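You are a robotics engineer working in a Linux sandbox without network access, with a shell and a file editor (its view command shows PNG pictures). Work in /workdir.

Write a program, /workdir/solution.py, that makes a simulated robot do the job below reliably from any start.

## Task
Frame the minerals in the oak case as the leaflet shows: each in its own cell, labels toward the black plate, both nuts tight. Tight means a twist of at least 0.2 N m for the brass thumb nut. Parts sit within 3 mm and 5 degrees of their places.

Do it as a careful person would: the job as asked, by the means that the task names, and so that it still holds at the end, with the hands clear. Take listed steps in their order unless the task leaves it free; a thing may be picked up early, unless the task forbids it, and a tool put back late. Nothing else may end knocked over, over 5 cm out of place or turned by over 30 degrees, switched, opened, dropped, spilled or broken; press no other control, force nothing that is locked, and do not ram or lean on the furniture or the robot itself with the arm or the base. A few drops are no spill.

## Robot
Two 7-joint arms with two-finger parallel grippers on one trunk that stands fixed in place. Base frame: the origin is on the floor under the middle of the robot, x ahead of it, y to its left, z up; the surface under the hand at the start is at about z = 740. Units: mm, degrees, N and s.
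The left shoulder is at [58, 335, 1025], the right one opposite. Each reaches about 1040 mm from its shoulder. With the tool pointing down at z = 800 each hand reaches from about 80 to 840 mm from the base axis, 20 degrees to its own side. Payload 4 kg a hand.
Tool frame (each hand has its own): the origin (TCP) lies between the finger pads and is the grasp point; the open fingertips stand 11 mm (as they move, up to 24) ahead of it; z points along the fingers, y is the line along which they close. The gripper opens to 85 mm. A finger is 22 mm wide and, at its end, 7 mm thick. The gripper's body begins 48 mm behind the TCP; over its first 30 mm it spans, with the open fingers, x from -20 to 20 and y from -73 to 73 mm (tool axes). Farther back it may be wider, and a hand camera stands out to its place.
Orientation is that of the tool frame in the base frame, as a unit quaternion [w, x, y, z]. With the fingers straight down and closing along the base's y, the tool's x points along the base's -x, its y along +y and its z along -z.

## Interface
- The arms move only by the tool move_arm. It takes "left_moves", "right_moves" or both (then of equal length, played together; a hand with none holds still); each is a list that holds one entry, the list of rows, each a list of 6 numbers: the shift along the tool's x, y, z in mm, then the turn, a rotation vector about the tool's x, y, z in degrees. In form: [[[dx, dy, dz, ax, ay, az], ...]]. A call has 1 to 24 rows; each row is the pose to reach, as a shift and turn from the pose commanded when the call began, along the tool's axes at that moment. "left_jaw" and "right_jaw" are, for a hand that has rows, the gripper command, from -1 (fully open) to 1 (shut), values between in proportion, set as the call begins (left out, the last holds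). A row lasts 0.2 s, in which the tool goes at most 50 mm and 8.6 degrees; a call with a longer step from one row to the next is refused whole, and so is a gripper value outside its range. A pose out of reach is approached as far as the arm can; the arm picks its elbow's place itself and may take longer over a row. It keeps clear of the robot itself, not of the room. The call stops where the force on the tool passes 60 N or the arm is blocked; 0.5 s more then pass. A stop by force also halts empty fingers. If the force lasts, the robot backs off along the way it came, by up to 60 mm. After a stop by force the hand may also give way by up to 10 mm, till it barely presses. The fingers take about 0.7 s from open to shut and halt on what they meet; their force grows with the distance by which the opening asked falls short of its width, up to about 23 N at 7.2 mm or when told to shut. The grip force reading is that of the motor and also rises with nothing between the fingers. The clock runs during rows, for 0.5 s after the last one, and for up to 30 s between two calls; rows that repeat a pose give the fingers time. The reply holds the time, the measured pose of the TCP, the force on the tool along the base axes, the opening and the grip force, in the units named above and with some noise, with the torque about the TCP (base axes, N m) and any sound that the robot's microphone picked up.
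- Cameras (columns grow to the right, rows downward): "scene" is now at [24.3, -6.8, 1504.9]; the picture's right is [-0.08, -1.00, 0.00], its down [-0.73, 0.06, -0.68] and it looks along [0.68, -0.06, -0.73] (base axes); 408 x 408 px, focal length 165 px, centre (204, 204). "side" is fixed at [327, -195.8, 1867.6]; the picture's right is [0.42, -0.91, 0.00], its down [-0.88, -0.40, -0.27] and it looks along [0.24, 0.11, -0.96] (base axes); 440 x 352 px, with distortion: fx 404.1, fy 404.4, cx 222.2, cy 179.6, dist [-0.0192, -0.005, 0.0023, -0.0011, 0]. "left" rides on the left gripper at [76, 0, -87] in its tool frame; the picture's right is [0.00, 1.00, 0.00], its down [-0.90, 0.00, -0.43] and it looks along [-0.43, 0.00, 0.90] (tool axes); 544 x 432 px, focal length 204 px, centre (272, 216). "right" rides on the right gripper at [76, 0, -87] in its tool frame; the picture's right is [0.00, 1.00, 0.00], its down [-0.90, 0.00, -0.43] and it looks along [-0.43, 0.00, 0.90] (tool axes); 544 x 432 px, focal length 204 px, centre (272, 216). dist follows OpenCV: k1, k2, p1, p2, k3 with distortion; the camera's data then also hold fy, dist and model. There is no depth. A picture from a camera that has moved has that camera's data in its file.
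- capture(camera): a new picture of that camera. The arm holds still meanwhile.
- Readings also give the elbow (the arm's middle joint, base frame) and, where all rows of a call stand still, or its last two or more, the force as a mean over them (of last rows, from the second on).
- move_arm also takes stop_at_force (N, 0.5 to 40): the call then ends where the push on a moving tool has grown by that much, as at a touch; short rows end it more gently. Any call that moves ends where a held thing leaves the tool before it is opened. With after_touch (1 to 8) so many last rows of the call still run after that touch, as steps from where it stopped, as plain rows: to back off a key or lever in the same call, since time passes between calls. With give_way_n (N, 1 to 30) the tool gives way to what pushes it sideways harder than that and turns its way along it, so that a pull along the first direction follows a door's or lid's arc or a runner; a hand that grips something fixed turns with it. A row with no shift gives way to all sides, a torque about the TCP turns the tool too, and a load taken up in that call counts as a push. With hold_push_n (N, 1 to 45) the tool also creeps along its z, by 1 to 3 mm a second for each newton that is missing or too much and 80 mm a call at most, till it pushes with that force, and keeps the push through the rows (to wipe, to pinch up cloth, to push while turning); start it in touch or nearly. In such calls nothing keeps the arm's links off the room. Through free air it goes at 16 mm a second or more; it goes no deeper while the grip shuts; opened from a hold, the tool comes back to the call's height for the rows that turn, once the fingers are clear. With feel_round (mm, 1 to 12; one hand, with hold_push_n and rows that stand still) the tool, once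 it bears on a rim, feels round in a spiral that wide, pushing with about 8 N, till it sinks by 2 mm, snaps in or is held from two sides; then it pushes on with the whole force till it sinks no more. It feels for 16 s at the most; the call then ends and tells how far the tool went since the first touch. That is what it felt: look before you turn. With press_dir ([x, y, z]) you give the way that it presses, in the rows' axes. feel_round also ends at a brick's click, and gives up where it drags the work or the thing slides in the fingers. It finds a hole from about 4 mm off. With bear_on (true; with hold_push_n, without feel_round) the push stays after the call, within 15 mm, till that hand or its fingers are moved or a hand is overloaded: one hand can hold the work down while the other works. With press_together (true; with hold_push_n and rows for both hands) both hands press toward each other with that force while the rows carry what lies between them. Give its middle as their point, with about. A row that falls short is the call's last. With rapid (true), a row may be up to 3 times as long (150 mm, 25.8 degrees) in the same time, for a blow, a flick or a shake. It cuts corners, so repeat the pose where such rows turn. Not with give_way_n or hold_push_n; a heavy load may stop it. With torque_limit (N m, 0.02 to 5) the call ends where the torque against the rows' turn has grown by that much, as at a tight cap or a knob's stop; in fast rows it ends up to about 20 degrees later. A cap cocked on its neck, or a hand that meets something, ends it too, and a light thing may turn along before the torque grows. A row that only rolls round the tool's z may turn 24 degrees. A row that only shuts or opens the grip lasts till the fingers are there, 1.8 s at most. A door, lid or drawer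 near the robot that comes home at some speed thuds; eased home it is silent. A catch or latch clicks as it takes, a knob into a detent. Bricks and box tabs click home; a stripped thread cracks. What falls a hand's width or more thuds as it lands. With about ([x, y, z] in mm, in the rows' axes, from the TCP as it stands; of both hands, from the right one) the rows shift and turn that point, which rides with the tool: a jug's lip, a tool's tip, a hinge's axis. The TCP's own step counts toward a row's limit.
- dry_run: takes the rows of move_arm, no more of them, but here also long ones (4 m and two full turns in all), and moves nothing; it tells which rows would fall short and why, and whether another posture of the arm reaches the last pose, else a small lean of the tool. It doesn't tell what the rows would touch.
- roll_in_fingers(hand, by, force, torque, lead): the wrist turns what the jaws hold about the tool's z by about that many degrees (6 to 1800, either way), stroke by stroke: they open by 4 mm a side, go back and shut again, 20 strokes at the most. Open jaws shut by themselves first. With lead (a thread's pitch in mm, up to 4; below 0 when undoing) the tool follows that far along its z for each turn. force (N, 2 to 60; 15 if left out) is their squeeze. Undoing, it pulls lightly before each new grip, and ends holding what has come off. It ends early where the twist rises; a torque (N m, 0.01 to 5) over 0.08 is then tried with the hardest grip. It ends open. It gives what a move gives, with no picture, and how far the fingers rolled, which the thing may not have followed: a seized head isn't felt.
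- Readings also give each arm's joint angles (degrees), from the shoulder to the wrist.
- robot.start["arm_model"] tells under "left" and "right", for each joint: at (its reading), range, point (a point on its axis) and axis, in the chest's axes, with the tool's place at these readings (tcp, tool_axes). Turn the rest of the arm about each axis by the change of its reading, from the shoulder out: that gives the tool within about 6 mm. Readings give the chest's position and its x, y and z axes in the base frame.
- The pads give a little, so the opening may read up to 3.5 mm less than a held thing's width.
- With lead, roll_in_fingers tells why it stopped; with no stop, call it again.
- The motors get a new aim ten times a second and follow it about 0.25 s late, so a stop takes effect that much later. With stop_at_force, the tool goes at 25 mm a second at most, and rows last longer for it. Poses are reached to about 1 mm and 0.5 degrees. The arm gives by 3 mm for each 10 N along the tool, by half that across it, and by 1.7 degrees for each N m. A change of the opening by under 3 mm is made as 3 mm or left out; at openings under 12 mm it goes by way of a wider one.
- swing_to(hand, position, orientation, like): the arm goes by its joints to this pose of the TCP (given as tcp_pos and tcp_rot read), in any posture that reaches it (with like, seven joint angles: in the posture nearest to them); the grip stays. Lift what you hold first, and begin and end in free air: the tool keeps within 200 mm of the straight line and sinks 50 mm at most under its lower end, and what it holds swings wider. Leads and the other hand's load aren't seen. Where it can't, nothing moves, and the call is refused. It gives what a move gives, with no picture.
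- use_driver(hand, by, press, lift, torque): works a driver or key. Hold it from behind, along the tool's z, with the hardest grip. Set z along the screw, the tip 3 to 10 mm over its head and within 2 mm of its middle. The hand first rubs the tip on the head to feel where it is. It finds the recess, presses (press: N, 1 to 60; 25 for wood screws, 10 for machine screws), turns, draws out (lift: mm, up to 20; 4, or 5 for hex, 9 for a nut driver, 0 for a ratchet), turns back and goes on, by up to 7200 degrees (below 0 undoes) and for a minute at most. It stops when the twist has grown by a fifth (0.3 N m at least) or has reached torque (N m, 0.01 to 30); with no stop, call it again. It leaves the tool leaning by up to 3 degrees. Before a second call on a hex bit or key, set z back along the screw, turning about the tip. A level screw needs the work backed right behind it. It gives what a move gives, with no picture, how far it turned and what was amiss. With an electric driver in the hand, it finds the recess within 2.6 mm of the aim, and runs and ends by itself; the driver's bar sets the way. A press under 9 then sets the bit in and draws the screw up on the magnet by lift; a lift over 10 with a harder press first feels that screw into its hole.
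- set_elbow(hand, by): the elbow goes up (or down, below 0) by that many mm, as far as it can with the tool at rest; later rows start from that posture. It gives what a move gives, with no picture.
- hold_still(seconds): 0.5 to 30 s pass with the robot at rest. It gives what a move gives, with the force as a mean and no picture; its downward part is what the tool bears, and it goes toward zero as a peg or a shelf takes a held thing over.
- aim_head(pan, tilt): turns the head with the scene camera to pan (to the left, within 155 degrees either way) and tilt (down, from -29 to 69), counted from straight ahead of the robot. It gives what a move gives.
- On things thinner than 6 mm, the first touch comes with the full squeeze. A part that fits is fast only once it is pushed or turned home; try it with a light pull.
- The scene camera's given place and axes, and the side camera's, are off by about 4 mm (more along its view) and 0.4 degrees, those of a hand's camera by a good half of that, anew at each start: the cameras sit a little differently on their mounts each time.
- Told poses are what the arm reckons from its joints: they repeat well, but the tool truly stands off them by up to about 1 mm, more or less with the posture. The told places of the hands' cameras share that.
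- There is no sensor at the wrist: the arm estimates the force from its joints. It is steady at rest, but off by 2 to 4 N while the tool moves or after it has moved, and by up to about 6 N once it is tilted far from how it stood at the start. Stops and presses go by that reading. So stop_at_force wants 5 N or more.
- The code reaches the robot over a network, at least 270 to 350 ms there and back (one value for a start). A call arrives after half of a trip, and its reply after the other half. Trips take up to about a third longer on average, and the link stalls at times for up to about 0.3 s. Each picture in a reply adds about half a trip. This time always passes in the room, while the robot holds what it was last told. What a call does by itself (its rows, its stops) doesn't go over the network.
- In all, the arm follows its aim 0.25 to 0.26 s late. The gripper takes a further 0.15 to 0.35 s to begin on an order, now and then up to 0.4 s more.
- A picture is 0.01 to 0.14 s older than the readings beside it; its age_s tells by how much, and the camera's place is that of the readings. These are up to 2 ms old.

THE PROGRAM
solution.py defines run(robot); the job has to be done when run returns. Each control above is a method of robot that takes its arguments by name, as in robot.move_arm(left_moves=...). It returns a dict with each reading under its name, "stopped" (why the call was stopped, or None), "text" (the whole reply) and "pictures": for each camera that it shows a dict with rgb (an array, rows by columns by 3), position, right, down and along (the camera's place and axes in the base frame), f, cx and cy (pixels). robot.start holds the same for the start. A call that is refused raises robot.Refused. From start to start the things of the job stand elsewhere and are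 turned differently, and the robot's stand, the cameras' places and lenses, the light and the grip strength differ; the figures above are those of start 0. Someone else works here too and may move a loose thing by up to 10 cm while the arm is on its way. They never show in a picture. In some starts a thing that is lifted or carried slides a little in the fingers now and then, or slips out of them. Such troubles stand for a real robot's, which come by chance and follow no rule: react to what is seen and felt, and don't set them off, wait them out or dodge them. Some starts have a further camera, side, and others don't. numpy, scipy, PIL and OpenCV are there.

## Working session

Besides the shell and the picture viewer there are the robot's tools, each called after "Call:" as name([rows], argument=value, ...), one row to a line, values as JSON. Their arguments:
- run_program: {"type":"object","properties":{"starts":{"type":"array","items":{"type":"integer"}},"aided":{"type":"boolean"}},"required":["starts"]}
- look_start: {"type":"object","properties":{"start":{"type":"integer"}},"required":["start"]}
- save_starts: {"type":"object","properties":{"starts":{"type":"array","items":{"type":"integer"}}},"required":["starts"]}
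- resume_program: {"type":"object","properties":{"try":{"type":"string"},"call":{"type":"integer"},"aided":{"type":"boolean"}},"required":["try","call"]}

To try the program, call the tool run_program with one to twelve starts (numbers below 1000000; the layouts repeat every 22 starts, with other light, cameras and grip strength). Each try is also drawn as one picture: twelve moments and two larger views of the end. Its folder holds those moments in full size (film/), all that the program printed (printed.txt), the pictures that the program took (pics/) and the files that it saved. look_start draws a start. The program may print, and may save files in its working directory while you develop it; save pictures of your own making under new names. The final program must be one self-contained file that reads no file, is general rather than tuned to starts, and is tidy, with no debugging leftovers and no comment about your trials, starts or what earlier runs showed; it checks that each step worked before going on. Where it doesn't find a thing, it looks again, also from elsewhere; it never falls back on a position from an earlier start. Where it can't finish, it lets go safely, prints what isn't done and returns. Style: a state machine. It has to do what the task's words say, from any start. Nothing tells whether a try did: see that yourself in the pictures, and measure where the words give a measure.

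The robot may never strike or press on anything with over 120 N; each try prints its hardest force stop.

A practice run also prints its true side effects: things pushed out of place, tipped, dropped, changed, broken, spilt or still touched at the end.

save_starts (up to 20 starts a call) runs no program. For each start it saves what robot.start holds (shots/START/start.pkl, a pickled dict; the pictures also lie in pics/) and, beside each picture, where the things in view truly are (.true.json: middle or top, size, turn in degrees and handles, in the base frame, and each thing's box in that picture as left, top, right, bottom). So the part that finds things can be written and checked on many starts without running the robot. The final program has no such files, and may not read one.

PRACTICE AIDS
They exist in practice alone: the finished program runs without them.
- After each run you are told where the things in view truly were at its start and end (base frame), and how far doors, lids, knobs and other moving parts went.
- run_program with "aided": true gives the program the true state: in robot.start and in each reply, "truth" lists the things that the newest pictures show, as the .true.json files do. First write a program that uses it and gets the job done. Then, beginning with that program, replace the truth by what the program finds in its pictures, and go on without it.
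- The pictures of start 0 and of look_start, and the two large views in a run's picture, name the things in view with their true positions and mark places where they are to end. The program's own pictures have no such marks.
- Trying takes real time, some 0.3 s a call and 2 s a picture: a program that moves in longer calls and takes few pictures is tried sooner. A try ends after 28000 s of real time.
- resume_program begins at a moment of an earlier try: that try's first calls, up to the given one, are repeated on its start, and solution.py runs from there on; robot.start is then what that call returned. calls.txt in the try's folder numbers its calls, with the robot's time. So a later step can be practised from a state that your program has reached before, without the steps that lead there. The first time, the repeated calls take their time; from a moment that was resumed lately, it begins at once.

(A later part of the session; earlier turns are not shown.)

```bash
cd /workdir; cat src/g_job.py
```

```text
# ----------------------------------------------------------------------------
# The job: each state is a method that returns the next state
# ----------------------------------------------------------------------------

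BOARD = 749.0                # the work board's top, till the cameras have measured it
LOOKOUTS = ((470, 110, 1020, 30), (470, 400, 1020, 30), (600, 260, 980, 25), (380, 0, 1000, 35))
LOOKOUT_SHIFTS = ((0, 0, 0), (-40, 50, -30), (40, -50, -40), (-60, -30, 20))
TRAVEL = 125.0               # how far above its grip a hand swings about
MOST_TRIES, MOST_AIMS, MOST_MISSES = 8, 5, 3
TRIALS = [(0, 0), *((1.3, turn) for turn in (90, 270, 0, 180, 45, 225, 135, 315)), *((2.8, turn) for turn in range(0, 360, 45))]
SEATING_TWIST, TIGHT_TWIST, FIRM_TWIST = 0.1, 0.22, 0.3
LEAST_RUN = 3 * 360          # a nut that binds sooner is not down yet
SIDEWAYS = ((7, 0, 0, 0, 0, 0), (0, 7, 0, 0, 0, 0))


class Stuck(Exception):
    """The job can't go on."""


class Slipped(Exception):
    """The part has left the fingers."""


class Part:
    def __init__(self, name, kind, goal):
        self.name, self.kind = name, kind
        self.goal = goal         # its place in the case's frame
        self.pose = None         # where it lies while it is loose
        self.done, self.tries = False, 0


def parts_in_order():
    return [Part("long divider", LONG, pose(z=FLOOR)),
            *(Part("short divider", SHORT, pose(y=y, z=FLOOR, rz=90)) for y in SLOT_YS),
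            *(Part(name, SPECIMEN, pose(*cell, FLOOR)) for name, cell in zip(STONES, CELLS)),
            Part("glazed front", GLAZED, pose(z=RIM)),
            *(Part("thumb nut", THUMB_NUT, pose(y=y, z=RIM + FRONT_HEIGHT)) for y in (STUD_Y, -STUD_Y))]


class Job:
    def __init__(self, robot):
        self.robot = robot
        self.arms = [Arm(robot, "right"), Arm(robot, "left")]
        self.parts = parts_in_order()
        self.board, self.case = BOARD, None
        self.surveys, self.misses = 0, 0
        self.views = []          # of the last survey, each with the arm that took it
        self.feet = []           # the stands that the dividers came in
        self.area = None         # the part of the board that is known to bear things
        self.part = self.plan = self.arm = None
        self.seat = None         # where the part in hand goes, in the case's frame
        self.aside = False       # whether it is only set down for the other hand
        self.held = None         # its pose in the tool frame
        self.aims = 0

    def run(self):
        state = self.survey
        while state:
            try:
                state = state()
            except Slipped:
                state = self.recover
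            except (Stuck, self.robot.Refused) as trouble:
                print("Stopped:", trouble)
                state = self.report if state == self.withdraw else self.withdraw

    # ---- Finding things ----

    def survey(self):
        """Looks over the bench with the empty hands and finds the case."""
        shift = pose(*LOOKOUT_SHIFTS[self.surveys % len(LOOKOUT_SHIFTS)])
        self.surveys += 1
        self.views = []
        for arm in self.arms:
            if self.held is None or arm is not self.plan.arm:
                self.use(arm)
                for x, y, z, pitch in LOOKOUTS:
                    arm.swing(shift @ pose(x, arm.sign * y, z, ry=-pitch) @ DOWN)
                    self.views.append((arm, arm.look()))
        if not self.search_case([view for _, view in self.views]):
            return self.look_again("the case")
        if self.held is not None:
            return self.carry
        return self.find_parts if all(arm.board for arm in self.arms) else self.calibrate

    def calibrate(self):
        """Measures how each hand's camera sits, on the case's rim."""
        seen = []
        for arm in self.arms[::-1]:
            self.use(arm)
            views = []
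            for yaw, lean in ((0, 0), (80, 0), (80, 25), (0, 30), (-80, 25), (-80, 0)):
                arm.swing(self.over_case(arm, yaw, lean))
                views.append(arm.look())
            case, mount, share = calibrate(views, arm.told_mount, CASE, self.case)
            if share < 0.7:
                return self.look_again("the case's rim")
            self.case, arm.mount, arm.board = case, mount, case[2, 3]
            seen += views
        self.board = np.mean([arm.board for arm in self.arms])
        for arm, view in self.views:
            view.camera = view.tool @ arm.mount
        if plate_faces_away(seen + [view for _, view in self.views], self.case):
            self.case = self.case @ pose(rz=180)
        return self.find_parts

    def find_parts(self):
        """Finds the parts that still lie loose."""
        views, taken = [view for _, view in self.views], [(self.case, CASE)]
        for kind, period in ((GLAZED, 180), (LONG, 180), (SHORT, 180), (SPECIMEN, 360), (THUMB_NUT, 1)):
            parts = [part for part in self.parts if part.kind is kind and not part.done]
            if not parts:
                continue
            poses = search(views, kind.shape, self.board, period, len(parts), taken)
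            taken += [(T, kind.shape) for T in poses]
            if kind is SPECIMEN:
                named = name_stones(views, poses, [part.name for part in parts])
                poses = [named.get(part.name) for part in parts]
            else:
                poses.sort(key=lambda T: (inv(self.case) @ T)[int(kind is SHORT), 3])
            for part, T in itertools.zip_longest(parts, poses):
                part.pose = T
        if self.area is None:
            self.area = cv2.convexHull(np.float32([T[:2, 3] for T, _ in taken]))[:, 0]
            self.feet = [(T, FEET[shape]) for T, shape in taken if shape in FEET]
        return self.choose

    def look_again(self, what):
        self.misses += 1
        if self.misses > MOST_MISSES:
            raise Stuck(f"can't find {what}")
        return self.survey

    # ---- Taking a part ----

    def choose(self):
        """Picks the next part, and the hand and grip for it."""
        part = self.part = next((part for part in self.parts if not part.done), None)
        if part is None:
            return self.withdraw
        if part.pose is None:
            return self.look_again("the " + part.name)
        part.tries += 1
        if part.tries > MOST_TRIES:
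            raise Stuck(f"the {part.name} won't go in")
        self.case = at_height(self.case, self.board)
        obstacles = self.obstacles()
        plan = self.plan_to_case(part.pose, obstacles)
        self.aside = plan is None
        self.plan = plan or self.plan_to_other_hand(obstacles)
        self.seat = inv(self.case) @ self.plan.place
        self.use(self.plan.arm)
        self.case = at_height(self.case, self.arm.board)
        return self.approach

    def approach(self):
        """Looks at the part from above, and again from just over it."""
        arm, part, kind = self.arm, self.part, self.part.kind
        turn = inv(part.pose) @ self.plan.start
        others = self.obstacles()
        arm.swing(arm.chain.within_reach(raised(self.pick(), TRAVEL)))
        arm.jaws(kind.opening)
        yaw = 3 * (kind is not THUMB_NUT)
        part.pose, share = best_fit([arm.look()], kind.shape, at_height(part.pose, arm.board), (3, 3, 0, 0, 0, yaw), SIDEWAYS, others)
        if share < 0.6:
            return self.survey
        self.plan = self.plan._replace(start=part.pose @ turn)
        arm.move(arm.chain.within_reach(raised(self.pick(), 40), LEAST_SLACK / 2), rest=2)
        part.pose, share = fit([arm.look()], kind.shape, part.pose, (1, 1, 0, 0, 0, yaw / 4), (3, 1.5), others)
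        if share < 0.5:
            self.rise()
            return self.survey
        self.plan = self.plan._replace(start=part.pose @ turn)
        return self.grasp

    def grasp(self):
        """Goes down on the part and shuts the fingers."""
        arm, kind, pick = self.arm, self.part.kind, self.pick()
        arm.move(pick, step=8, rest=1, stop_at_force=10)
        if arm.tool[2, 3] - pick[2, 3] < 3:
            arm.jaws(0)
            if abs(arm.opening - kind.width) < 0.5 + kind.width / 3:
                missed = (inv(arm.tool) @ pick)[:3, 3]
                self.held = pose(missed[0], 0, missed[2]) @ inv(self.plan.grip.hand)
                return self.lift
            arm.jaws(kind.opening)
        self.rise()
        return self.choose

    def lift(self):
        """Lifts the part clear. A dark tile is measured first, while the bare board is behind it."""
        self.aims = 0
        if self.part.kind is SPECIMEN and not self.aside:
            self.see_part((4, 2, 1.5))
        self.shift(raised(self.arm.tool, 25), step=5)
        return self.carry

    def carry(self):
        """Takes the part to where the camera sees its place past it."""
        self.use(self.plan.arm)
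        arm, reach = self.arm, self.arm.chain.within_reach
        if (arm.tool @ self.held)[2, 3] < self.board + CARRY_HEIGHT:
            self.shift(reach(self.holding_at(CARRY_HEIGHT), LEAST_SLACK / 2), step=15)
        height = max(self.part.kind.guides[0] + 45, CARRY_HEIGHT - self.seat[2, 3])
        target = reach(self.over_seat(height), LEAST_SLACK)
        if not arm.chain.can_go(arm.tool, target):
            self.shift(reach(raised(arm.tool, 50)))
            arm.swing(reach(raised(target, 50)))
            self.check_grip()
        self.shift(target, step=25, rest=2)
        return self.set_aside if self.aside else self.align

    def recover(self):
        """After a slip: looks down on the spot from several sides and finds how the part lies."""
        print(f"The {self.part.name} slipped out of the fingers.")
        spot, self.held = (self.arm.tool @ self.held)[:2, 3], None
        self.rise()
        self.arm.jaws(FULLY_OPEN)
        views = self.look_round(spot)
        self.part.done = True
        return self.choose

    # ---- Putting a part in ----

    def align(self):
        """Measures the case and the part in the fingers, and sets the one just over the other."""
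        kind = self.part.kind
        if not self.see_both():
            return self.look_again("the case")
        target = self.over_seat(kind.guides[0] + 5)
        self.shift(target, step=15, rest=2)
        if gap(self.arm.tool, target)[0] > 5:
            return self.draw_out
        if kind is GLAZED:
            self.see_part()
        else:
            self.see_both(close=True)
        return self.set_in if kind is SPECIMEN else self.start_nut if kind is THUMB_NUT else self.insert

    def insert(self):
        """Works a divider into its slots, or the front over the studs, and lowers it onto its seat."""
        kind = self.part.kind
        self.arm.settle(self.over_seat(kind.guides[0] + 2), apply(self.held, kind.marks), kind.aim)
        return self.release if self.work_in(kind.guides[0]) and self.lower() else self.draw_out

    def set_in(self):
        """Feels a specimen past the rim and the dividers, down to the floor of its cell."""
        if all(self.feel_past(guide, 5) for guide in SPECIMEN.guides):
            self.shift(self.over_seat(-1.5), step=3, stop_at_force=6)
            if self.heights().mean() < 6:
                return self.release
        return self.draw_out

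    def start_nut(self):
        """Feels the nut onto the tip of its stud."""
        return self.tighten if self.feel_past(THUMB_NUT.guides[0], len(TRIALS)) else self.draw_out

    def tighten(self):
        """Runs the nut down till the twist rises, then tightens it."""
        arm, turned = self.arm, 0.0
        self.held = None
        for _ in range(6):
            rolled, seated = arm.roll(1800, SEATING_TWIST)
            turned += rolled
            if arm.stopped:
                break
        if not (seated and turned > LEAST_RUN and any(arm.roll(90, TIGHT_TWIST)[1] for _ in range(3))):
            raise Stuck("a thumb nut won't tighten")
        arm.roll(45, FIRM_TWIST)
        return self.verify

    def draw_out(self):
        """Lifts a part that didn't go in. One that may have tipped unseen is set down to be taken afresh."""
        kind = self.part.kind
        if kind is SPECIMEN or kind is THUMB_NUT:
            self.shift(self.holding_at(CARRY_HEIGHT), step=5)
            self.aside, self.seat = True, inv(self.case) @ self.part.pose
            return self.carry
        self.shift(self.over_seat(self.heights().max()), step=3)
        self.shift(self.over_seat(kind.guides[0] + 10), step=4)
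        self.aims += 1
        if self.aims >= MOST_AIMS:
            raise Stuck(f"the {self.part.name} won't go in")
        return self.carry

    def set_aside(self):
        """Sets the part down on the board."""
        self.shift(self.over_seat(18), step=15)
        self.shift(self.holding_at(-2), step=3, stop_at_force=6)
        return self.release

    def release(self):
        self.held = None
        self.arm.jaws(self.arm.opening + 8)
        if not self.aside:
            return self.verify
        self.rise()
        self.part.pose = self.case @ self.seat
        return self.choose

    def verify(self):
        """Checks from above that the part sits in its place, and takes hold of it again if it doesn't."""
        arm, part, kind, left_at = self.arm, self.part, self.part.kind, self.arm.tool
        self.rise()
        for shift in (0, -30):
            arm.move(pose(shift) @ arm.tool, rest=2)
            if self.sits_right(arm.look()):
                part.done, self.misses = True, 0
                return self.choose
        part.tries += 1
        if kind is THUMB_NUT or part.tries > MOST_TRIES:
            raise Stuck(f"the {part.name} doesn't sit right")
        if kind is SPECIMEN:
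            self.aside, self.seat = True, inv(self.case) @ part.pose
        self.plan = self.plan._replace(start=left_at @ inv(self.plan.grip.tilt @ self.plan.grip.hand))
        arm.move(raised(left_at, 50))
        return self.grasp

    # ---- Ending ----

    def withdraw(self):
        """Puts back what a hand still holds, and takes both hands away."""
        if self.held is not None:
            self.aside, self.seat = True, inv(self.case) @ self.plan.start
            with contextlib.suppress(Slipped):
                self.carry()
                self.set_aside()
            self.release()
        if self.arm:
            self.rise()
        self.use(None)
        return self.report

    def report(self):
        left = [part.name for part in self.parts if not part.done]
        print("Not done: " + ", ".join(left) if left else "The case is filled and closed, and both nuts are tight.")

    # ---- Planning ----

    def obstacles(self):
        """Everything but the part in hand."""
        poses = [(self.case @ part.goal if part.done else part.pose, part.kind.shape.boxes)
                 for part in self.parts if part is not self.part]
        return [(self.case, CASE.boxes), *self.feet, *(entry for entry in poses if entry[0] is not None)]

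    def plan_to_case(self, start, obstacles):
        kind = self.part.kind
        grips = kind.grips[:1] if kind is THUMB_NUT else kind.grips
        return best_plan(self.arms, kind, grips, start, self.case @ self.part.goal, self.board, obstacles)

    def plan_to_other_hand(self, obstacles):
        """The best way to a free spot from which the part can be taken to the case."""
        kind, options = self.part.kind, []
        if kind is SPECIMEN or kind is THUMB_NUT:
            for x, y in free_spots(self.area, self.board, obstacles):
                spot = pose(x, y, self.board, rz=yaw_of(self.case))
                second = self.plan_to_case(spot, obstacles)
                first = second and best_plan(self.arms, kind, kind.grips, self.part.pose, spot, self.board, obstacles)
                if first:
                    options.append(first._replace(cost=first.cost + second.cost))
        if not options:
            raise Stuck(f"no hand can bring the {self.part.name} to its place")
        return min(options, key=lambda plan: plan.cost)

    def pick(self):
        return self.plan.start @ self.plan.grip.tilt @ self.plan.grip.hand

    def over_case(self, arm, yaw, lean):
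        """A pose that looks down on the case, leaning toward the shoulder as much more as the arm needs."""
        axis = np.cross(self.case[:3, 3] - arm.chain.shoulder, Z)
        upright = pose(*self.case[:3, 3], rz=wrap(yaw_of(self.case), 180) + yaw) @ pose(-45, 0, RIM + 115) @ DOWN
        for more in range(0, 45, 3):
            tool = about(apply(self.case, RIM * Z), axis / norm(axis) * (lean + more)) @ upright
            if arm.chain.slack(tool) > 20 and arm.chain.posture(tool) is not None:
                break
        return tool

    def over_seat(self, height):
        """The tool's pose that holds the part so high over its seat."""
        return raised(self.case @ self.seat, height) @ inv(self.held)

    def holding_at(self, height):
        """The tool's pose straight up from here that holds the part so high over the board."""
        return raised(self.arm.tool, self.board + height - (self.arm.tool @ self.held)[2, 3])

    def heights(self):
        """How high the held part's marks stand over their seats."""
        return apply(inv(self.case @ self.seat) @ self.arm.tool @ self.held, self.part.kind.marks)[:, 2]

    # ---- Moving ----

    def use(self, arm):
        """Takes the other hand out of this one's way."""
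        for other in self.arms:
            rest = pose(350, other.sign * 380, 1030) @ DOWN
            if other is not arm and gap(other.tool, rest)[0] > 10:
                other.swing(rest)
        self.arm = arm

    def rise(self):
        """Goes straight up to where the hand may swing."""
        arm = self.arm
        lack = self.board + TRAVEL + 35 - arm.tool[2, 3]
        if lack > 60:
            arm.move(raised(arm.tool, 30), step=8)
            lack -= 30
        if lack > 0:
            arm.move(arm.chain.within_reach(raised(arm.tool, lack)), rest=2)

    def shift(self, target, **options):
        """Moves the held part and checks that it is still there."""
        self.arm.move(target, **options)
        self.check_grip()

    def check_grip(self):
        if self.arm.opening < self.part.kind.width / 2:
            raise Slipped

    def feel_past(self, guide, trials):
        """Tries the part on a guide, farther and farther round the aim, till it sinks past it."""
        kind = self.part.kind
        for radius, turn in TRIALS[:trials]:
            offset = pose(*apply(pose(rz=turn), radius * X))
            aim = self.case @ offset @ inv(self.case) @ self.over_seat(guide + 4)
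            self.arm.settle(aim, apply(self.held, kind.marks), kind.aim)
            self.shift(raised(self.arm.tool, -12), step=1.5, stop_at_force=5)
            if self.heights().mean() < guide - kind.sinks:
                self.seat = offset @ self.seat
                return True
            self.shift(raised(aim, 2), step=3)
        return False

    def lower(self):
        """Lowers the part gently, levelling it while its end still shows. Tells whether it got down to its seat."""
        if self.heights().mean() > 28:
            self.shift(self.over_seat(23), step=3, stop_at_force=6)
            self.see_part()
        for _ in range(3):
            self.shift(self.over_seat(-1.5), step=3, stop_at_force=6)
            if self.heights().mean() < 2.5:
                return True
            self.wiggle(0.8, 1)
        return False

    def work_in(self, guide):
        """Wiggles the part down past a guide. Where it catches it tips in the fingers, so both ends are watched."""
        for size in (0.8, 1.3):
            self.wiggle(size, self.heights().max() - guide + 3.5)
            self.see_part()
            before = self.heights()
            if before.max() < guide - self.part.kind.sinks:
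                return True
            self.shift(raised(self.arm.tool, -3), step=3, stop_at_force=6, rest=1)
            self.see_part()
            if (before - self.heights()).min() > 1.5 and self.heights().max() < guide - 1:
                return True
            if np.ptp(self.heights()) > 12:
                break
        return False

    def wiggle(self, size, depth):
        shares = np.arange(1, 25) / 24
        steps = [pose(*size * np.array([1.5 * np.sin(3 * a), 1.2 * np.sin(2 * a)]), -depth * share, rz=size * 0.5 * np.sin(a))
                 for share, a in zip(shares, 2 * np.pi * shares)]
        self.arm.play([six(self.held @ step @ inv(self.held)) for step in steps])
        self.check_grip()

    # ---- Measuring ----

    def landmark(self):
        """What shows where the case is, and its height in the case's frame."""
        closed = any(part.done and part.kind is GLAZED for part in self.parts)
        return (FRONT, RIM) if closed else (CASE, 0.0)

    def look_round(self, spot):
        """Views of a spot on the board from several sides."""
        arm, views = self.arm, []
        ahead = spot - arm.chain.shoulder[:2]
        for turn, back in ((-85, 110), (-25, 170), (0, 40), (25, 170), (85, 110)):
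            bearing = np.degrees(np.arctan2(ahead[1], ahead[0])) + turn
            arm.go(arm.chain.within_reach(pose(*spot, self.board, rz=bearing) @ pose(-back, 0, 160, ry=-25) @ DOWN))
            views.append(arm.look())
        return views

    def search_case(self, views, area=BENCH):
        """Finds the case anywhere in the area; each view is asked by itself, as the cameras may still be off."""
        shape, height = self.landmark()
        spread = (3, 3, 0, 0, 0, 3)
        (_, T), = guesses(views, shape, self.board + height, 180, 1, area)
        T, _ = fit(views, shape, T, spread)
        if sum(fit([view], shape, T, spread)[1] > 0.7 for view in views) < len(views) / 2:
            return False
        before = 0.0 if self.case is None else yaw_of(self.case)
        self.case = pose(*T[:2, 3], self.board, rz=before + wrap(yaw_of(T) - before, 180))
        return True

    def refit_case(self, view, blockers, spread=(1.5, 1.5, 0.4, 0, 0, 0.4), reaches=(5, 3, 1.5)):
        shape, height = self.landmark()
        seen, share = fit([view], shape, at_height(self.case, self.arm.board + height), spread, reaches, blockers)
        if share > 0.55:
            self.case = raised(seen, -height)
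        return share > 0.55

    def see_part(self, reaches=(8, 5, 3, 1.5)):
        """Measures how the part lies in the fingers."""
        view, kind = self.arm.look(), self.part.kind
        pads = apply(inv(self.held), (fingertip(kind.width) - 6) * Z)
        seen, share = fit([view], kind.shape, view.tool @ self.held, kind.play, reaches, self.obstacles(), pads)
        if share > 0.3:
            self.held = inv(view.tool) @ seen
        return view

    def see_both(self, close=False):
        """Measures the case, and the held part if it shows against it, in one picture. Tells whether the case is there."""
        view = self.arm.look() if self.part.kind is SPECIMEN else self.see_part()
        blockers = [(view.tool @ self.held, self.part.kind.shape.boxes)]
        if close:
            return self.refit_case(view, blockers, (1, 1, 0.4, 0, 0, 0.3), (3, 1.5))
        return self.refit_case(view, blockers)

    def sits_right(self, view):
        """Whether the view shows the part in its place."""
        kind = self.part.kind
        if kind is not GLAZED:
            self.refit_case(view, [])
        seat = self.case @ self.part.goal
        shape, turn = LABEL if kind is SPECIMEN else kind.shape, kind is not THUMB_NUT
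        seen, share = fit([view], shape, seat, (1.5, 1.5, 1, turn, turn, 2 * turn), blockers=self.obstacles())
        return share > 0.55 and np.abs(apply(inv(seat) @ seen, kind.marks) - kind.marks).max() < 3.5


def run(robot):
    Job(robot).run()
```

```bash
cd /workdir; cat src/a_base.py src/b_edges.py src/c_parts.py
```

```text
import contextlib
import functools
import itertools
from collections import namedtuple

import cv2
import numpy as np
from scipy.optimize import linear_sum_assignment
from scipy.spatial.distance import cdist
from scipy.spatial.transform import Rotation

# ----------------------------------------------------------------------------
# Poses: 4 x 4 matrices, mm and degrees
# ----------------------------------------------------------------------------

X, Y, Z = np.eye(3)
inv = np.linalg.inv
norm = np.linalg.norm


def pose(x=0.0, y=0.0, z=0.0, rx=0.0, ry=0.0, rz=0.0):
    """A shift and a rotation vector as a matrix."""
    T = np.eye(4)
    T[:3, :3] = Rotation.from_rotvec([rx, ry, rz], degrees=True).as_matrix()
    T[:3, 3] = x, y, z
    return T


def six(T):
    """The inverse of pose()."""
    return np.r_[T[:3, 3], Rotation.from_matrix(T[:3, :3]).as_rotvec(degrees=True)]


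def apply(T, points):
    return np.asarray(points, float) @ T[:3, :3].T + T[:3, 3]


def unit(vectors):
    return vectors / (norm(vectors, axis=-1, keepdims=True) + 1e-12)


def yaw_of(T):
    return np.degrees(np.arctan2(T[1, 0], T[0, 0]))


def lean_of(T):
    """The angle between a frame's z axis and the vertical."""
    return np.degrees(np.arccos(np.clip(T[2, 2], -1, 1)))


def wrap(angle, period=360.0):
    return (angle + period / 2) % period - period / 2


def at_height(T, z):
    return pose(z=z - T[2, 3]) @ T


def raised(T, height):
    return pose(z=height) @ T


def frame(axes, origin):
    """The pose with the nearest true rotation to these x, y and z axes."""
    u, _, vt = np.linalg.svd(np.transpose(axes))
    T = pose(*origin)
    T[:3, :3] = u @ vt
    return T


def about(point, turn):
    """A turn (a rotation vector) about a point."""
    T = np.eye(4)
    T[:3, :3] = cv2.Rodrigues(np.radians(np.asarray(turn, float)))[0]
    T[:3, 3] = point - T[:3, :3] @ point
    return T


def gap(A, B):
    """The distance and the angle between two poses."""
    step = six(inv(A) @ B)
    return norm(step[:3]), norm(step[3:])


# ----------------------------------------------------------------------------
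# Fitting edge models to pictures
# ----------------------------------------------------------------------------

FAINTEST_EDGE = 2.5          # the least change of brightness across an edge
EDGE_NOISE = 0.6             # pixels
OAK, BRASS, WHITE, DARK, ANY = (1, 0, -0.5), (0.5, 0.3, -0.8), (0.2, 0.3, 0.5), (-0.4, -0.4, -0.2), (0, 0, 0)


class Shape:
    """Points on a thing's edges, in its own frame, its long straight edges and the boxes it is made of.

    Each point lies between two faces. Its tint weighs red, green and blue so
    that the first face (for an outline: the whole body) outshines what is next to it;
    with a tint of zero any change of colour counts. A thin thing also has a shape
    for what lies beyond its ends, where its edges must not go on.
    """

    def __init__(self):
        self.rows = np.zeros((0, 13))
        self.beyond = None
        self.lines, self.boxes = [], []

    def add(self, points, face, side, tint, outline=False):
        parts = [np.broadcast_to(np.asarray(v, float), np.shape(points)) for v in (points, face, side, tint)]
        self.rows = np.r_[self.rows, np.c_[np.hstack(parts), np.full(len(points), outline)]]

    def line(self, a, b, face, side, tint, outline=False, step=2.5, trim=1.2):
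        a, b = np.asarray(a, float), np.asarray(b, float)
        length = norm(b - a)
        along = np.linspace(trim, length - trim, max(2, int(length / step)))
        self.add(a + np.outer(along / length, b - a), face, side, tint, outline)
        if length > 40:
            self.lines += [(a, b), (b, a)]

    def rectangle(self, low, high, z, tint, face=Z, hole=False, **how):
        (x0, y0), (x1, y1), out = low, high, -1 if hole else 1
        for a, b, side in (((x0, y0), (x1, y0), -Y), ((x0, y1), (x1, y1), Y),
                           ((x0, y0), (x0, y1), -X), ((x1, y0), (x1, y1), X)):
            self.line((*a, z), (*b, z), face, out * side, tint, **how)

    def circle(self, centre, radius, tint, face=Z, hole=False, outline=False, count=24):
        angles = np.arange(count) * 2 * np.pi / count
        out = np.c_[np.cos(angles), np.sin(angles), 0 * angles]
        self.add(centre + radius * out, face, -out if hole else out, tint, outline)

    def uprights(self, corners, bottom, top, tint):
        """The outlines at the corners of a prism, which go round against the clock."""
        sides = unit(np.cross(np.roll(corners, -1, 0) - np.array(corners), Z))
        for corner, before, after in zip(corners, np.roll(sides, 1, 0), sides):
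            self.line(corner + bottom * Z, corner + top * Z, before, after, tint, outline=True)

    def add_untinted(self):
        """Lets the outline's edges also count against any colour, and between two faces that both show."""
        points, first, second = np.split(self.rows[self.rows[:, 12] > 0, :9], 3, axis=1)
        self.add(points, first, second, ANY)
        self.add(points, second, first, ANY)

    def box(self, low, high):
        self.boxes.append((low, high))

    def lattice(self, shares):
        """The points at these shares of each box's length, width and height."""
        shares = np.array(list(itertools.product(shares, repeat=3)))
        return np.concatenate([low + shares * (high - low) for low, high in np.array(self.boxes)])


def facing(rows, eyes):
    """For eyes given in a shape's frame: 1 where an edge point shows with its first face, -1 with its second, else 0."""
    points = rows[:, :3]
    first, second = (eyes @ normals.T - (points * normals).sum(1) for normals in (rows[:, 3:6], rows[:, 6:9]))
    return np.sign(first) * np.where(rows[:, 12], first * second < 0, first > 0.15 * cdist(eyes, points))


def hidden(points, eye, T, boxes):
    """Which points lie behind one of the boxes (given in the frame T) as seen from the eye."""
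    if not len(boxes):
        return np.zeros(len(points), bool)
    boxes, back = np.asarray(boxes, float), inv(T)
    start = apply(back, points)[:, None]
    ray = apply(back, eye) - start
    ray[np.abs(ray) < 1e-9] = 1e-9
    a, b = (boxes[:, 0] - start) / ray, (boxes[:, 1] - start) / ray
    enter, leave = np.minimum(a, b).max(2), np.maximum(a, b).min(2)
    return ((enter < leave) & (leave > 0) & (enter < 1)).any(1)


def directions(level):
    """Per pixel a direction, of length up to 1, toward the brighter side."""
    slope = np.dstack([cv2.Sobel(level, -1, 1, 0), cv2.Sobel(level, -1, 0, 1)]) / 8
    return slope / np.hypot(norm(slope, axis=2, keepdims=True), 3)


class View:
    """A hand camera's picture with the poses of the camera and the tool."""

    def __init__(self, picture, tool, mount, opening):
        self.rgb = picture["rgb"].astype(np.float32)
        self.smooth = cv2.GaussianBlur(160 * (self.rgb / 160) ** 2.2, (0, 0), 0.7)
        self.slopes = {}
        self.f = picture["f"]
        self.centre = np.array([picture["cx"], picture["cy"]]) - 0.5
        self.tool, self.camera, self.opening = tool, tool @ mount, opening

    def project(self, points, camera=None):
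        local = apply(inv(self.camera if camera is None else camera), points)
        return self.centre + self.f * local[..., :2] / np.maximum(local[..., 2:], 1e-3)

    def colours(self, pixels):
        """The picture at pixel places of the shape (n, m, 2)."""
        return cv2.remap(self.smooth, pixels.astype(np.float32), None, cv2.INTER_CUBIC,
                         borderMode=cv2.BORDER_REPLICATE)

    def support(self, points, along, tint):
        """How well, from -1 to 1, the picture bears out edges: with more of the tint on their left, and on either side.

        The points and their directions are given in the camera's frame, in the shape (n, 3, m).
        """
        if tint not in self.slopes:
            self.slopes[tint] = directions(cv2.GaussianBlur(220 * np.log(self.rgb + 40) @ np.float32(tint), (0, 0), 1.0))
        flat = points[:, :2] / np.maximum(points[:, 2:], 1e-3)
        dx, dy = np.moveaxis(along[:, :2] - flat * along[:, 2:], 1, 0)
        slope = cv2.remap(self.slopes[tint], *np.float32(np.moveaxis(self.f * flat + self.centre[:, None], 1, 0)), cv2.INTER_LINEAR)
        across = (slope[..., 0] * dy - slope[..., 1] * dx) / np.sqrt(dx * dx + dy * dy + 1e-9)
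        return across * np.abs(across), 2 * across ** 2 - slope[..., 0] ** 2 - slope[..., 1] ** 2

    def sees(self, points, blockers=(), border=4):
        pixels, size = self.project(points), np.array(self.rgb.shape[1::-1])
        seen = ((pixels > border) & (pixels < size - 1 - border)).all(1)
        for T, boxes in [*blockers, (self.tool, gripper_boxes(self.opening, margin=2.5))]:
            seen &= ~hidden(points, self.camera[:3, 3], T, boxes)
        return seen

    def shows(self, shape, T, blockers=()):
        """Which edge points of a shape at T are in plain sight."""
        outside = shape.rows[:, :3] + 0.3 * (shape.rows[:, 3:6] + shape.rows[:, 6:9])
        turned, = facing(shape.rows, apply(inv(T), [self.camera[:3, 3]]))
        return (turned != 0) & self.sees(apply(T, outside), [*blockers, (T, shape.boxes)])


class Match:
    """The places in a view where the edges of a shape, expected at T, show."""

    def __init__(self, view, shape, T, reach, blockers=()):
        rows = shape.rows
        points, face, side, outline = rows[:, :3], rows[:, 3:6], rows[:, 6:9], rows[:, 12] > 0
        use = view.shows(shape, T, blockers)
        self.view, self.expected, self.points = view, int(use.sum()), points[use]
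        self.pixels = self.normals = np.zeros((0, 2))
        if not self.expected:
            return
        inward = -(side + face * outline[:, None])[use]
        pixels = view.project(apply(T, self.points))
        along = view.project(apply(T, self.points + 0.1 * np.cross(face, side)[use])) - pixels
        along /= norm(along, axis=1, keepdims=True) + 1e-12
        normals = along[:, ::-1] * [1, -1]
        normals *= np.sign(((view.project(apply(T, self.points + 0.1 * inward)) - pixels) * normals).sum(1))[:, None]
        steps = np.arange(-reach - 1, reach + 1.01, 0.5)
        lines = pixels[:, None] + steps[:, None] * normals[:, None]
        colour = sum(view.colours(lines + k * along[:, None]) for k in (-1, 0, 1)) / 3
        change, tints = colour[:, 2:] - colour[:, :-2], rows[use, None, 9:12]
        slope = np.where(tints.any(2), (change * tints).sum(2), 0.6 * norm(change, axis=2))
        left, middle, right = slope[:, :-2], slope[:, 1:-1], slope[:, 2:]
        peaks = np.where((middle >= left) & (middle > right), middle, 0)
        best = (peaks / (1 + 0.5 * (steps[2:-2] / reach) ** 2)).argmax(1)
        pick = np.arange(len(best)), best
        offset = steps[2:-2][best] + 0.25 * (left[pick] - right[pick]) / np.minimum(
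            left[pick] - 2 * middle[pick] + right[pick], -1e-6)
        found = peaks[pick] > FAINTEST_EDGE
        self.points, self.normals = self.points[found], normals[found]
        self.pixels = (pixels + offset[:, None] * normals)[found]

    def misses(self, T, camera=None):
        """By how many pixels the shape at T misses each edge."""
        return ((self.view.project(apply(T, self.points), camera) - self.pixels) * self.normals).sum(1)


def solve(misses, prior, start, scale):
    """Robust least squares of pixel misses and a weighted prior, by Gauss-Newton steps."""
    value = np.array(start, float)
    for _ in range(5):
        miss, held = misses(value), prior(value)
        nudges = value + 1e-3 * np.eye(len(value))
        weight = 1 / (1 + (miss / scale) ** 2) / EDGE_NOISE
        slopes = np.array([np.r_[(misses(v) - miss) * weight, prior(v) - held] for v in nudges]).T * 1e3
        step = np.linalg.lstsq(slopes, -np.r_[miss * weight, held], rcond=None)[0]
        value += step
        if np.abs(step).max() < 0.01:
            break
    return value


def fit(views, shape, T, spread, reaches=(5, 3, 1.5), blockers=(), centre=(0, 0, 0)):
    """Refines the pose T; spread tells how far it may be shifted, and turned about the centre.

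    Returns the pose and the share of the expected edge points that agree with it.
    """
    spread = np.asarray(spread, float)
    basis = np.eye(6)[spread > 0]
    value = np.zeros(len(basis))

    def placed(v):
        step = v @ basis
        return T @ pose(*step[:3]) @ about(np.asarray(centre, float), step[3:])

    for reach in reaches:
        matches = [Match(view, shape, placed(value), reach, blockers) for view in views]
        if sum(len(m.points) for m in matches) < 12:
            return T, 0.0
        value = solve(lambda v: np.concatenate([m.misses(placed(v)) for m in matches]),
                      lambda v: v / spread[spread > 0], value, 0.4 * reach)
    agree = sum((np.abs(m.misses(placed(value))) < 0.7).sum() for m in matches)
    return placed(value), agree / sum(m.expected for m in matches)


def best_fit(views, shape, T, spread, nudges, blockers=()):
    """The best of the fits that begin at T and at T changed by each of the nudges, either way."""
    starts = [T, *(T @ pose(*sign * np.asarray(nudge)) for nudge in nudges for sign in (1, -1))]
    fits = [fit(views, shape, start, spread, blockers=blockers) for start in starts]
    best = max(fits, key=lambda result: result[1])
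    return best if best[1] > fits[0][1] + 0.03 else fits[0]


def fingertip(opening):
    """How far the fingertips stand ahead of the TCP."""
    return np.sqrt(57.5 ** 2 - (opening / 2 - 5.7) ** 2) - 33.0


def gripper_boxes(opening, margin=0.0):
    """The palm, the fingers and their links, in the tool frame."""
    tip, half_gap = fingertip(opening), opening / 2
    boxes = [((-38, -38, -140), (38, 38, -62)), ((-22, -25, -62), (22, 25, -50))]
    for half, near, far, bottom, top in ((11, 0, 7, 0, 38), (11, 0, 13, 6, 38), (14, 0, 20, 38, 50), (14, 0, 33, 46, 62),
                                         (20, -0.5 * half_gap, 39, 58, 75), (20, -half_gap, 47, 68, 85),
                                         (20, -half_gap, 62 - 0.7 * half_gap, 80, 110)):
        for sign in (1, -1):
            ys = sorted((sign * (half_gap + near), sign * min(half_gap + far, 76)))
            boxes.append(((-half, ys[0], tip - top), (half, ys[1], tip - bottom)))
    return np.array(boxes, float) + np.array([-margin, margin])[:, None]


def calibrate(views, told_mount, shape, T):
    """Finds the camera's true mount and the pose of a level thing from views from several sides.

    The unknowns are the thing's place and yaw, the mount's error, and a small error of the arm in each view.
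    """
    spread = np.r_[10, 10, 10, 5, [2.5] * 3, [0.3] * 3, np.tile([0.25] * 3 + [0.04] * 3, len(views))]
    value = np.zeros(len(spread))

    def unpack(v):
        mount = told_mount @ pose(*v[4:10])
        cameras = [view.tool @ pose(*error) @ mount for view, error in zip(views, v[10:].reshape(-1, 6))]
        return T @ pose(*v[:3], rz=v[3]), mount, cameras

    def misses(v):
        placed, _, cameras = unpack(v)
        return np.concatenate([match.misses(placed, camera) for match, camera in zip(matches, cameras)])

    for reach in (8, 5, 3, 1.5):
        placed, _, cameras = unpack(value)
        for view, camera in zip(views, cameras):
            view.camera = camera
        matches = [Match(view, shape, placed, reach) for view in views]
        value = solve(misses, lambda v: v / spread, value, 0.4 * reach)
    share = (np.abs(misses(value)) < 0.7).sum() / max(1, sum(match.expected for match in matches))
    return *unpack(value)[:2], share


# ----------------------------------------------------------------------------
# The kit. The case's frame lies in the middle of its underside, x away from the
# black plate and y to the left; each part's frame lies in its underside too.
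# ----------------------------------------------------------------------------

OUTER, INNER = np.array([74.0, 148.0]), np.array([60.0, 122.0])
FLOOR, RIM, STUD_TOP, STUD_Y = 6.0, 46.0, 71.0, 136.0
SLOT_YS = (-62.0, 0.0, 62.0)
DIVIDER_HEIGHT, LONG_HALF, SHORT_HALF = 22.0, 125.25, 63.25
TILE_HALF, TILE_HEIGHT, STONE_X, STONE_TOP = 27.5, 8.0, 4.0, 37.0
FRONT_HEIGHT = 14.0
NUT_RADIUS, NUT_HEIGHT, PITCH = 13.0, 15.0, 1.0

# In the leaflet's order, with each stone's brightness, redness and blueness (logarithms of ratios).
STONES = {"amethyst": (0.25, 0.38, 0.53), "pyrite": (0.0, 0.18, -0.72),
          "malachite": (-0.33, -0.68, -0.34), "rose quartz": (0.55, 0.27, 0.02),
          "jasper": (-0.12, 0.79, -0.15), "lapis": (-0.08, -0.28, 0.55),
          "calcite": (0.63, 0.03, -0.06), "obsidian": (-0.54, 0.04, -0.01)}
CELLS = [(x, y) for x in (31.0, -31.0) for y in (93.0, 31.0, -31.0, -93.0)]


def add_walls(shape, height):
    (x, y), (inner_x, inner_y) = OUTER, INNER + 0.8
    for low, high in (((inner_x, -y), (x, y)), ((-x, -y), (-inner_x, y)),
                      ((-x, inner_y), (x, y)), ((-x, -y), (x, -inner_y))):
        shape.box((*low, 0), (*high, height - 0.1))


def case_shape():
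    shape = Shape()
    shape.rectangle(-OUTER, OUTER, RIM, OAK)
    x, y = INNER
    ends = [-y, *(slot + side for slot in SLOT_YS for side in (-2.5, 2.5)), y]
    for sign in (1, -1):
        for a, b in zip(ends[::2], ends[1::2]):
            shape.line((sign * x, a, RIM), (sign * x, b, RIM), Z, -sign * X, OAK)
        for side in (1, -1):
            shape.line((side * 2.5, sign * y, RIM), (side * x, sign * y, RIM), Z, -sign * Y, OAK)
            shape.line((side * 2.5, sign * y, RIM), (side * 2.5, sign * (y + 4), RIM), Z, -side * X, OAK)
            for slot in SLOT_YS:
                edge = slot + side * 2.5
                shape.line((sign * x, edge, RIM), (sign * (x + 4), edge, RIM), Z, -side * Y, OAK)
        shape.box((-3, sign * STUD_Y - 3, RIM), (3, sign * STUD_Y + 3, STUD_TOP))
    shape.box((*-INNER, 0), (*INNER, FLOOR - 0.5))
    add_walls(shape, RIM)
    return shape


def divider_shape(half, notches=()):
    """A divider along y, known by its white top."""
    shape = Shape()
    shape.beyond = Shape()
    for end, side in itertools.product((1, -1), (1, -1)):
        a, b = ((2 * side, end * (half + more), DIVIDER_HEIGHT) for more in (4, 26))
        shape.beyond.line(a, b, Z, side * X, WHITE)
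    ends = [-half, *(notch + side for notch in notches for side in (-3.75, 3.75)), half]
    for a, b in zip(ends[::2], ends[1::2]):
        shape.rectangle((-2, a), (2, b), DIVIDER_HEIGHT, WHITE)
        shape.add([(x, y, DIVIDER_HEIGHT) for x in (-0.3, 0.3) for y in (a, b)], Z, [-Y, Y] * 2, WHITE)
    shape.box((-2, -half, 0), (2, half, DIVIDER_HEIGHT - 0.1))
    return shape


def tile_shape(outline=True):
    """A specimen's tile; in a dark cell only its label shows."""
    shape = Shape()
    corner = np.array([TILE_HALF, TILE_HALF])
    if outline:
        shape.rectangle(-corner, corner, TILE_HEIGHT, DARK, outline=True, trim=3)
        shape.rectangle(-corner, corner, 0, DARK, face=-Z, outline=True, trim=3)
    shape.rectangle((-25.45, -24.15), (-14.15, 24.15), TILE_HEIGHT, WHITE)
    shape.box((STONE_X - 15, -13, TILE_HEIGHT), (STONE_X + 15, 13, STONE_TOP))
    shape.box((*-corner, 0), (*corner, TILE_HEIGHT - 0.1))
    return shape


def front_shape():
    shape = Shape()
    shape.rectangle(-OUTER, OUTER, FRONT_HEIGHT, OAK)
    shape.rectangle(-INNER, INNER, FRONT_HEIGHT, OAK, hole=True)
    for sign in (1, -1):
        shape.circle((0, sign * STUD_Y, FRONT_HEIGHT), 3.7, OAK, hole=True, count=12)
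    add_walls(shape, FRONT_HEIGHT)
    return shape


def nut_shape():
    shape = Shape()
    shape.circle((0, 0, NUT_HEIGHT), 3, (0.5, 0.5, 0), hole=True)
    shape.circle((0, 0, NUT_HEIGHT), NUT_RADIUS, ANY, count=48)
    for x, y in ((12, 5), (9, 9), (5, 12)):
        shape.box((-x, -y, 4), (x, y, NUT_HEIGHT - 0.1))
    return shape


def lying_divider_shape(half, notches, edge):
    """A divider with its +x face up; the notches open at the height of that edge."""
    middle, other = DIVIDER_HEIGHT / 2, DIVIDER_HEIGHT - edge
    cuts = [(2, y + side, z) for y in notches for side, z in ((-3, edge), (-2.5, middle), (2.5, middle), (3, edge))]
    corners = np.array([(2, -half, other), (2, -half, edge), *cuts, (2, half, edge), (2, half, other)])[::-1 if edge else 1]
    shape = Shape()
    for a, b in zip(corners, np.roll(corners, -1, 0)):
        shape.line(a, b, X, unit(np.cross(b - a, X)), WHITE)
    shape.box((-2, -half, 0), (1.9, half, DIVIDER_HEIGHT))
    return shape


def tumbled_tile_shape():
    """A tile from any side; among its like it need not be the darker one."""
    shape = tile_shape()
    shape.uprights(TILE_HALF * np.array([(-1, -1, 0), (1, -1, 0), (1, 1, 0), (-1, 1, 0)]), 0, TILE_HEIGHT, DARK)
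    shape.add_untinted()
    return shape


def tumbled_nut_shape():
    shape = Shape()
    for z, radius, face in ((NUT_HEIGHT, NUT_RADIUS, Z), (4, NUT_RADIUS, -Z), (0, 6.5, -Z)):
        shape.circle((0, 0, z), radius, BRASS, face, outline=True)
    shape.add_untinted()
    shape.uprights([apply(pose(rz=turn), NUT_RADIUS * X) for turn in range(0, 360, 30)], 4, NUT_HEIGHT, BRASS)
    shape.circle((0, 0, NUT_HEIGHT), 3, ANY, hole=True)
    shape.boxes = NUT.boxes
    return shape


CASE, FRONT, NUT = case_shape(), front_shape(), nut_shape()
TILE, LABEL = tile_shape(), tile_shape(outline=False)
LONG_DIVIDER, SHORT_DIVIDER = divider_shape(LONG_HALF, SLOT_YS), divider_shape(SHORT_HALF)
LYING_LONG, LYING_SHORT = lying_divider_shape(LONG_HALF, SLOT_YS, DIVIDER_HEIGHT), lying_divider_shape(SHORT_HALF, [0], 0)
TUMBLED_TILE, TUMBLED_NUT = tumbled_tile_shape(), tumbled_nut_shape()
LEAFLET = [((220 + 0.58 * z, -210, z), (400, 210, z + 10)) for z in range(0, 200, 10)]
FEET = {shape: [((-10.5, y - 7, 0), (10.5, y + 7, 8)) for y in (-half, half)]
        for shape, half in ((LONG_DIVIDER, 90), (SHORT_DIVIDER, 40))}
```

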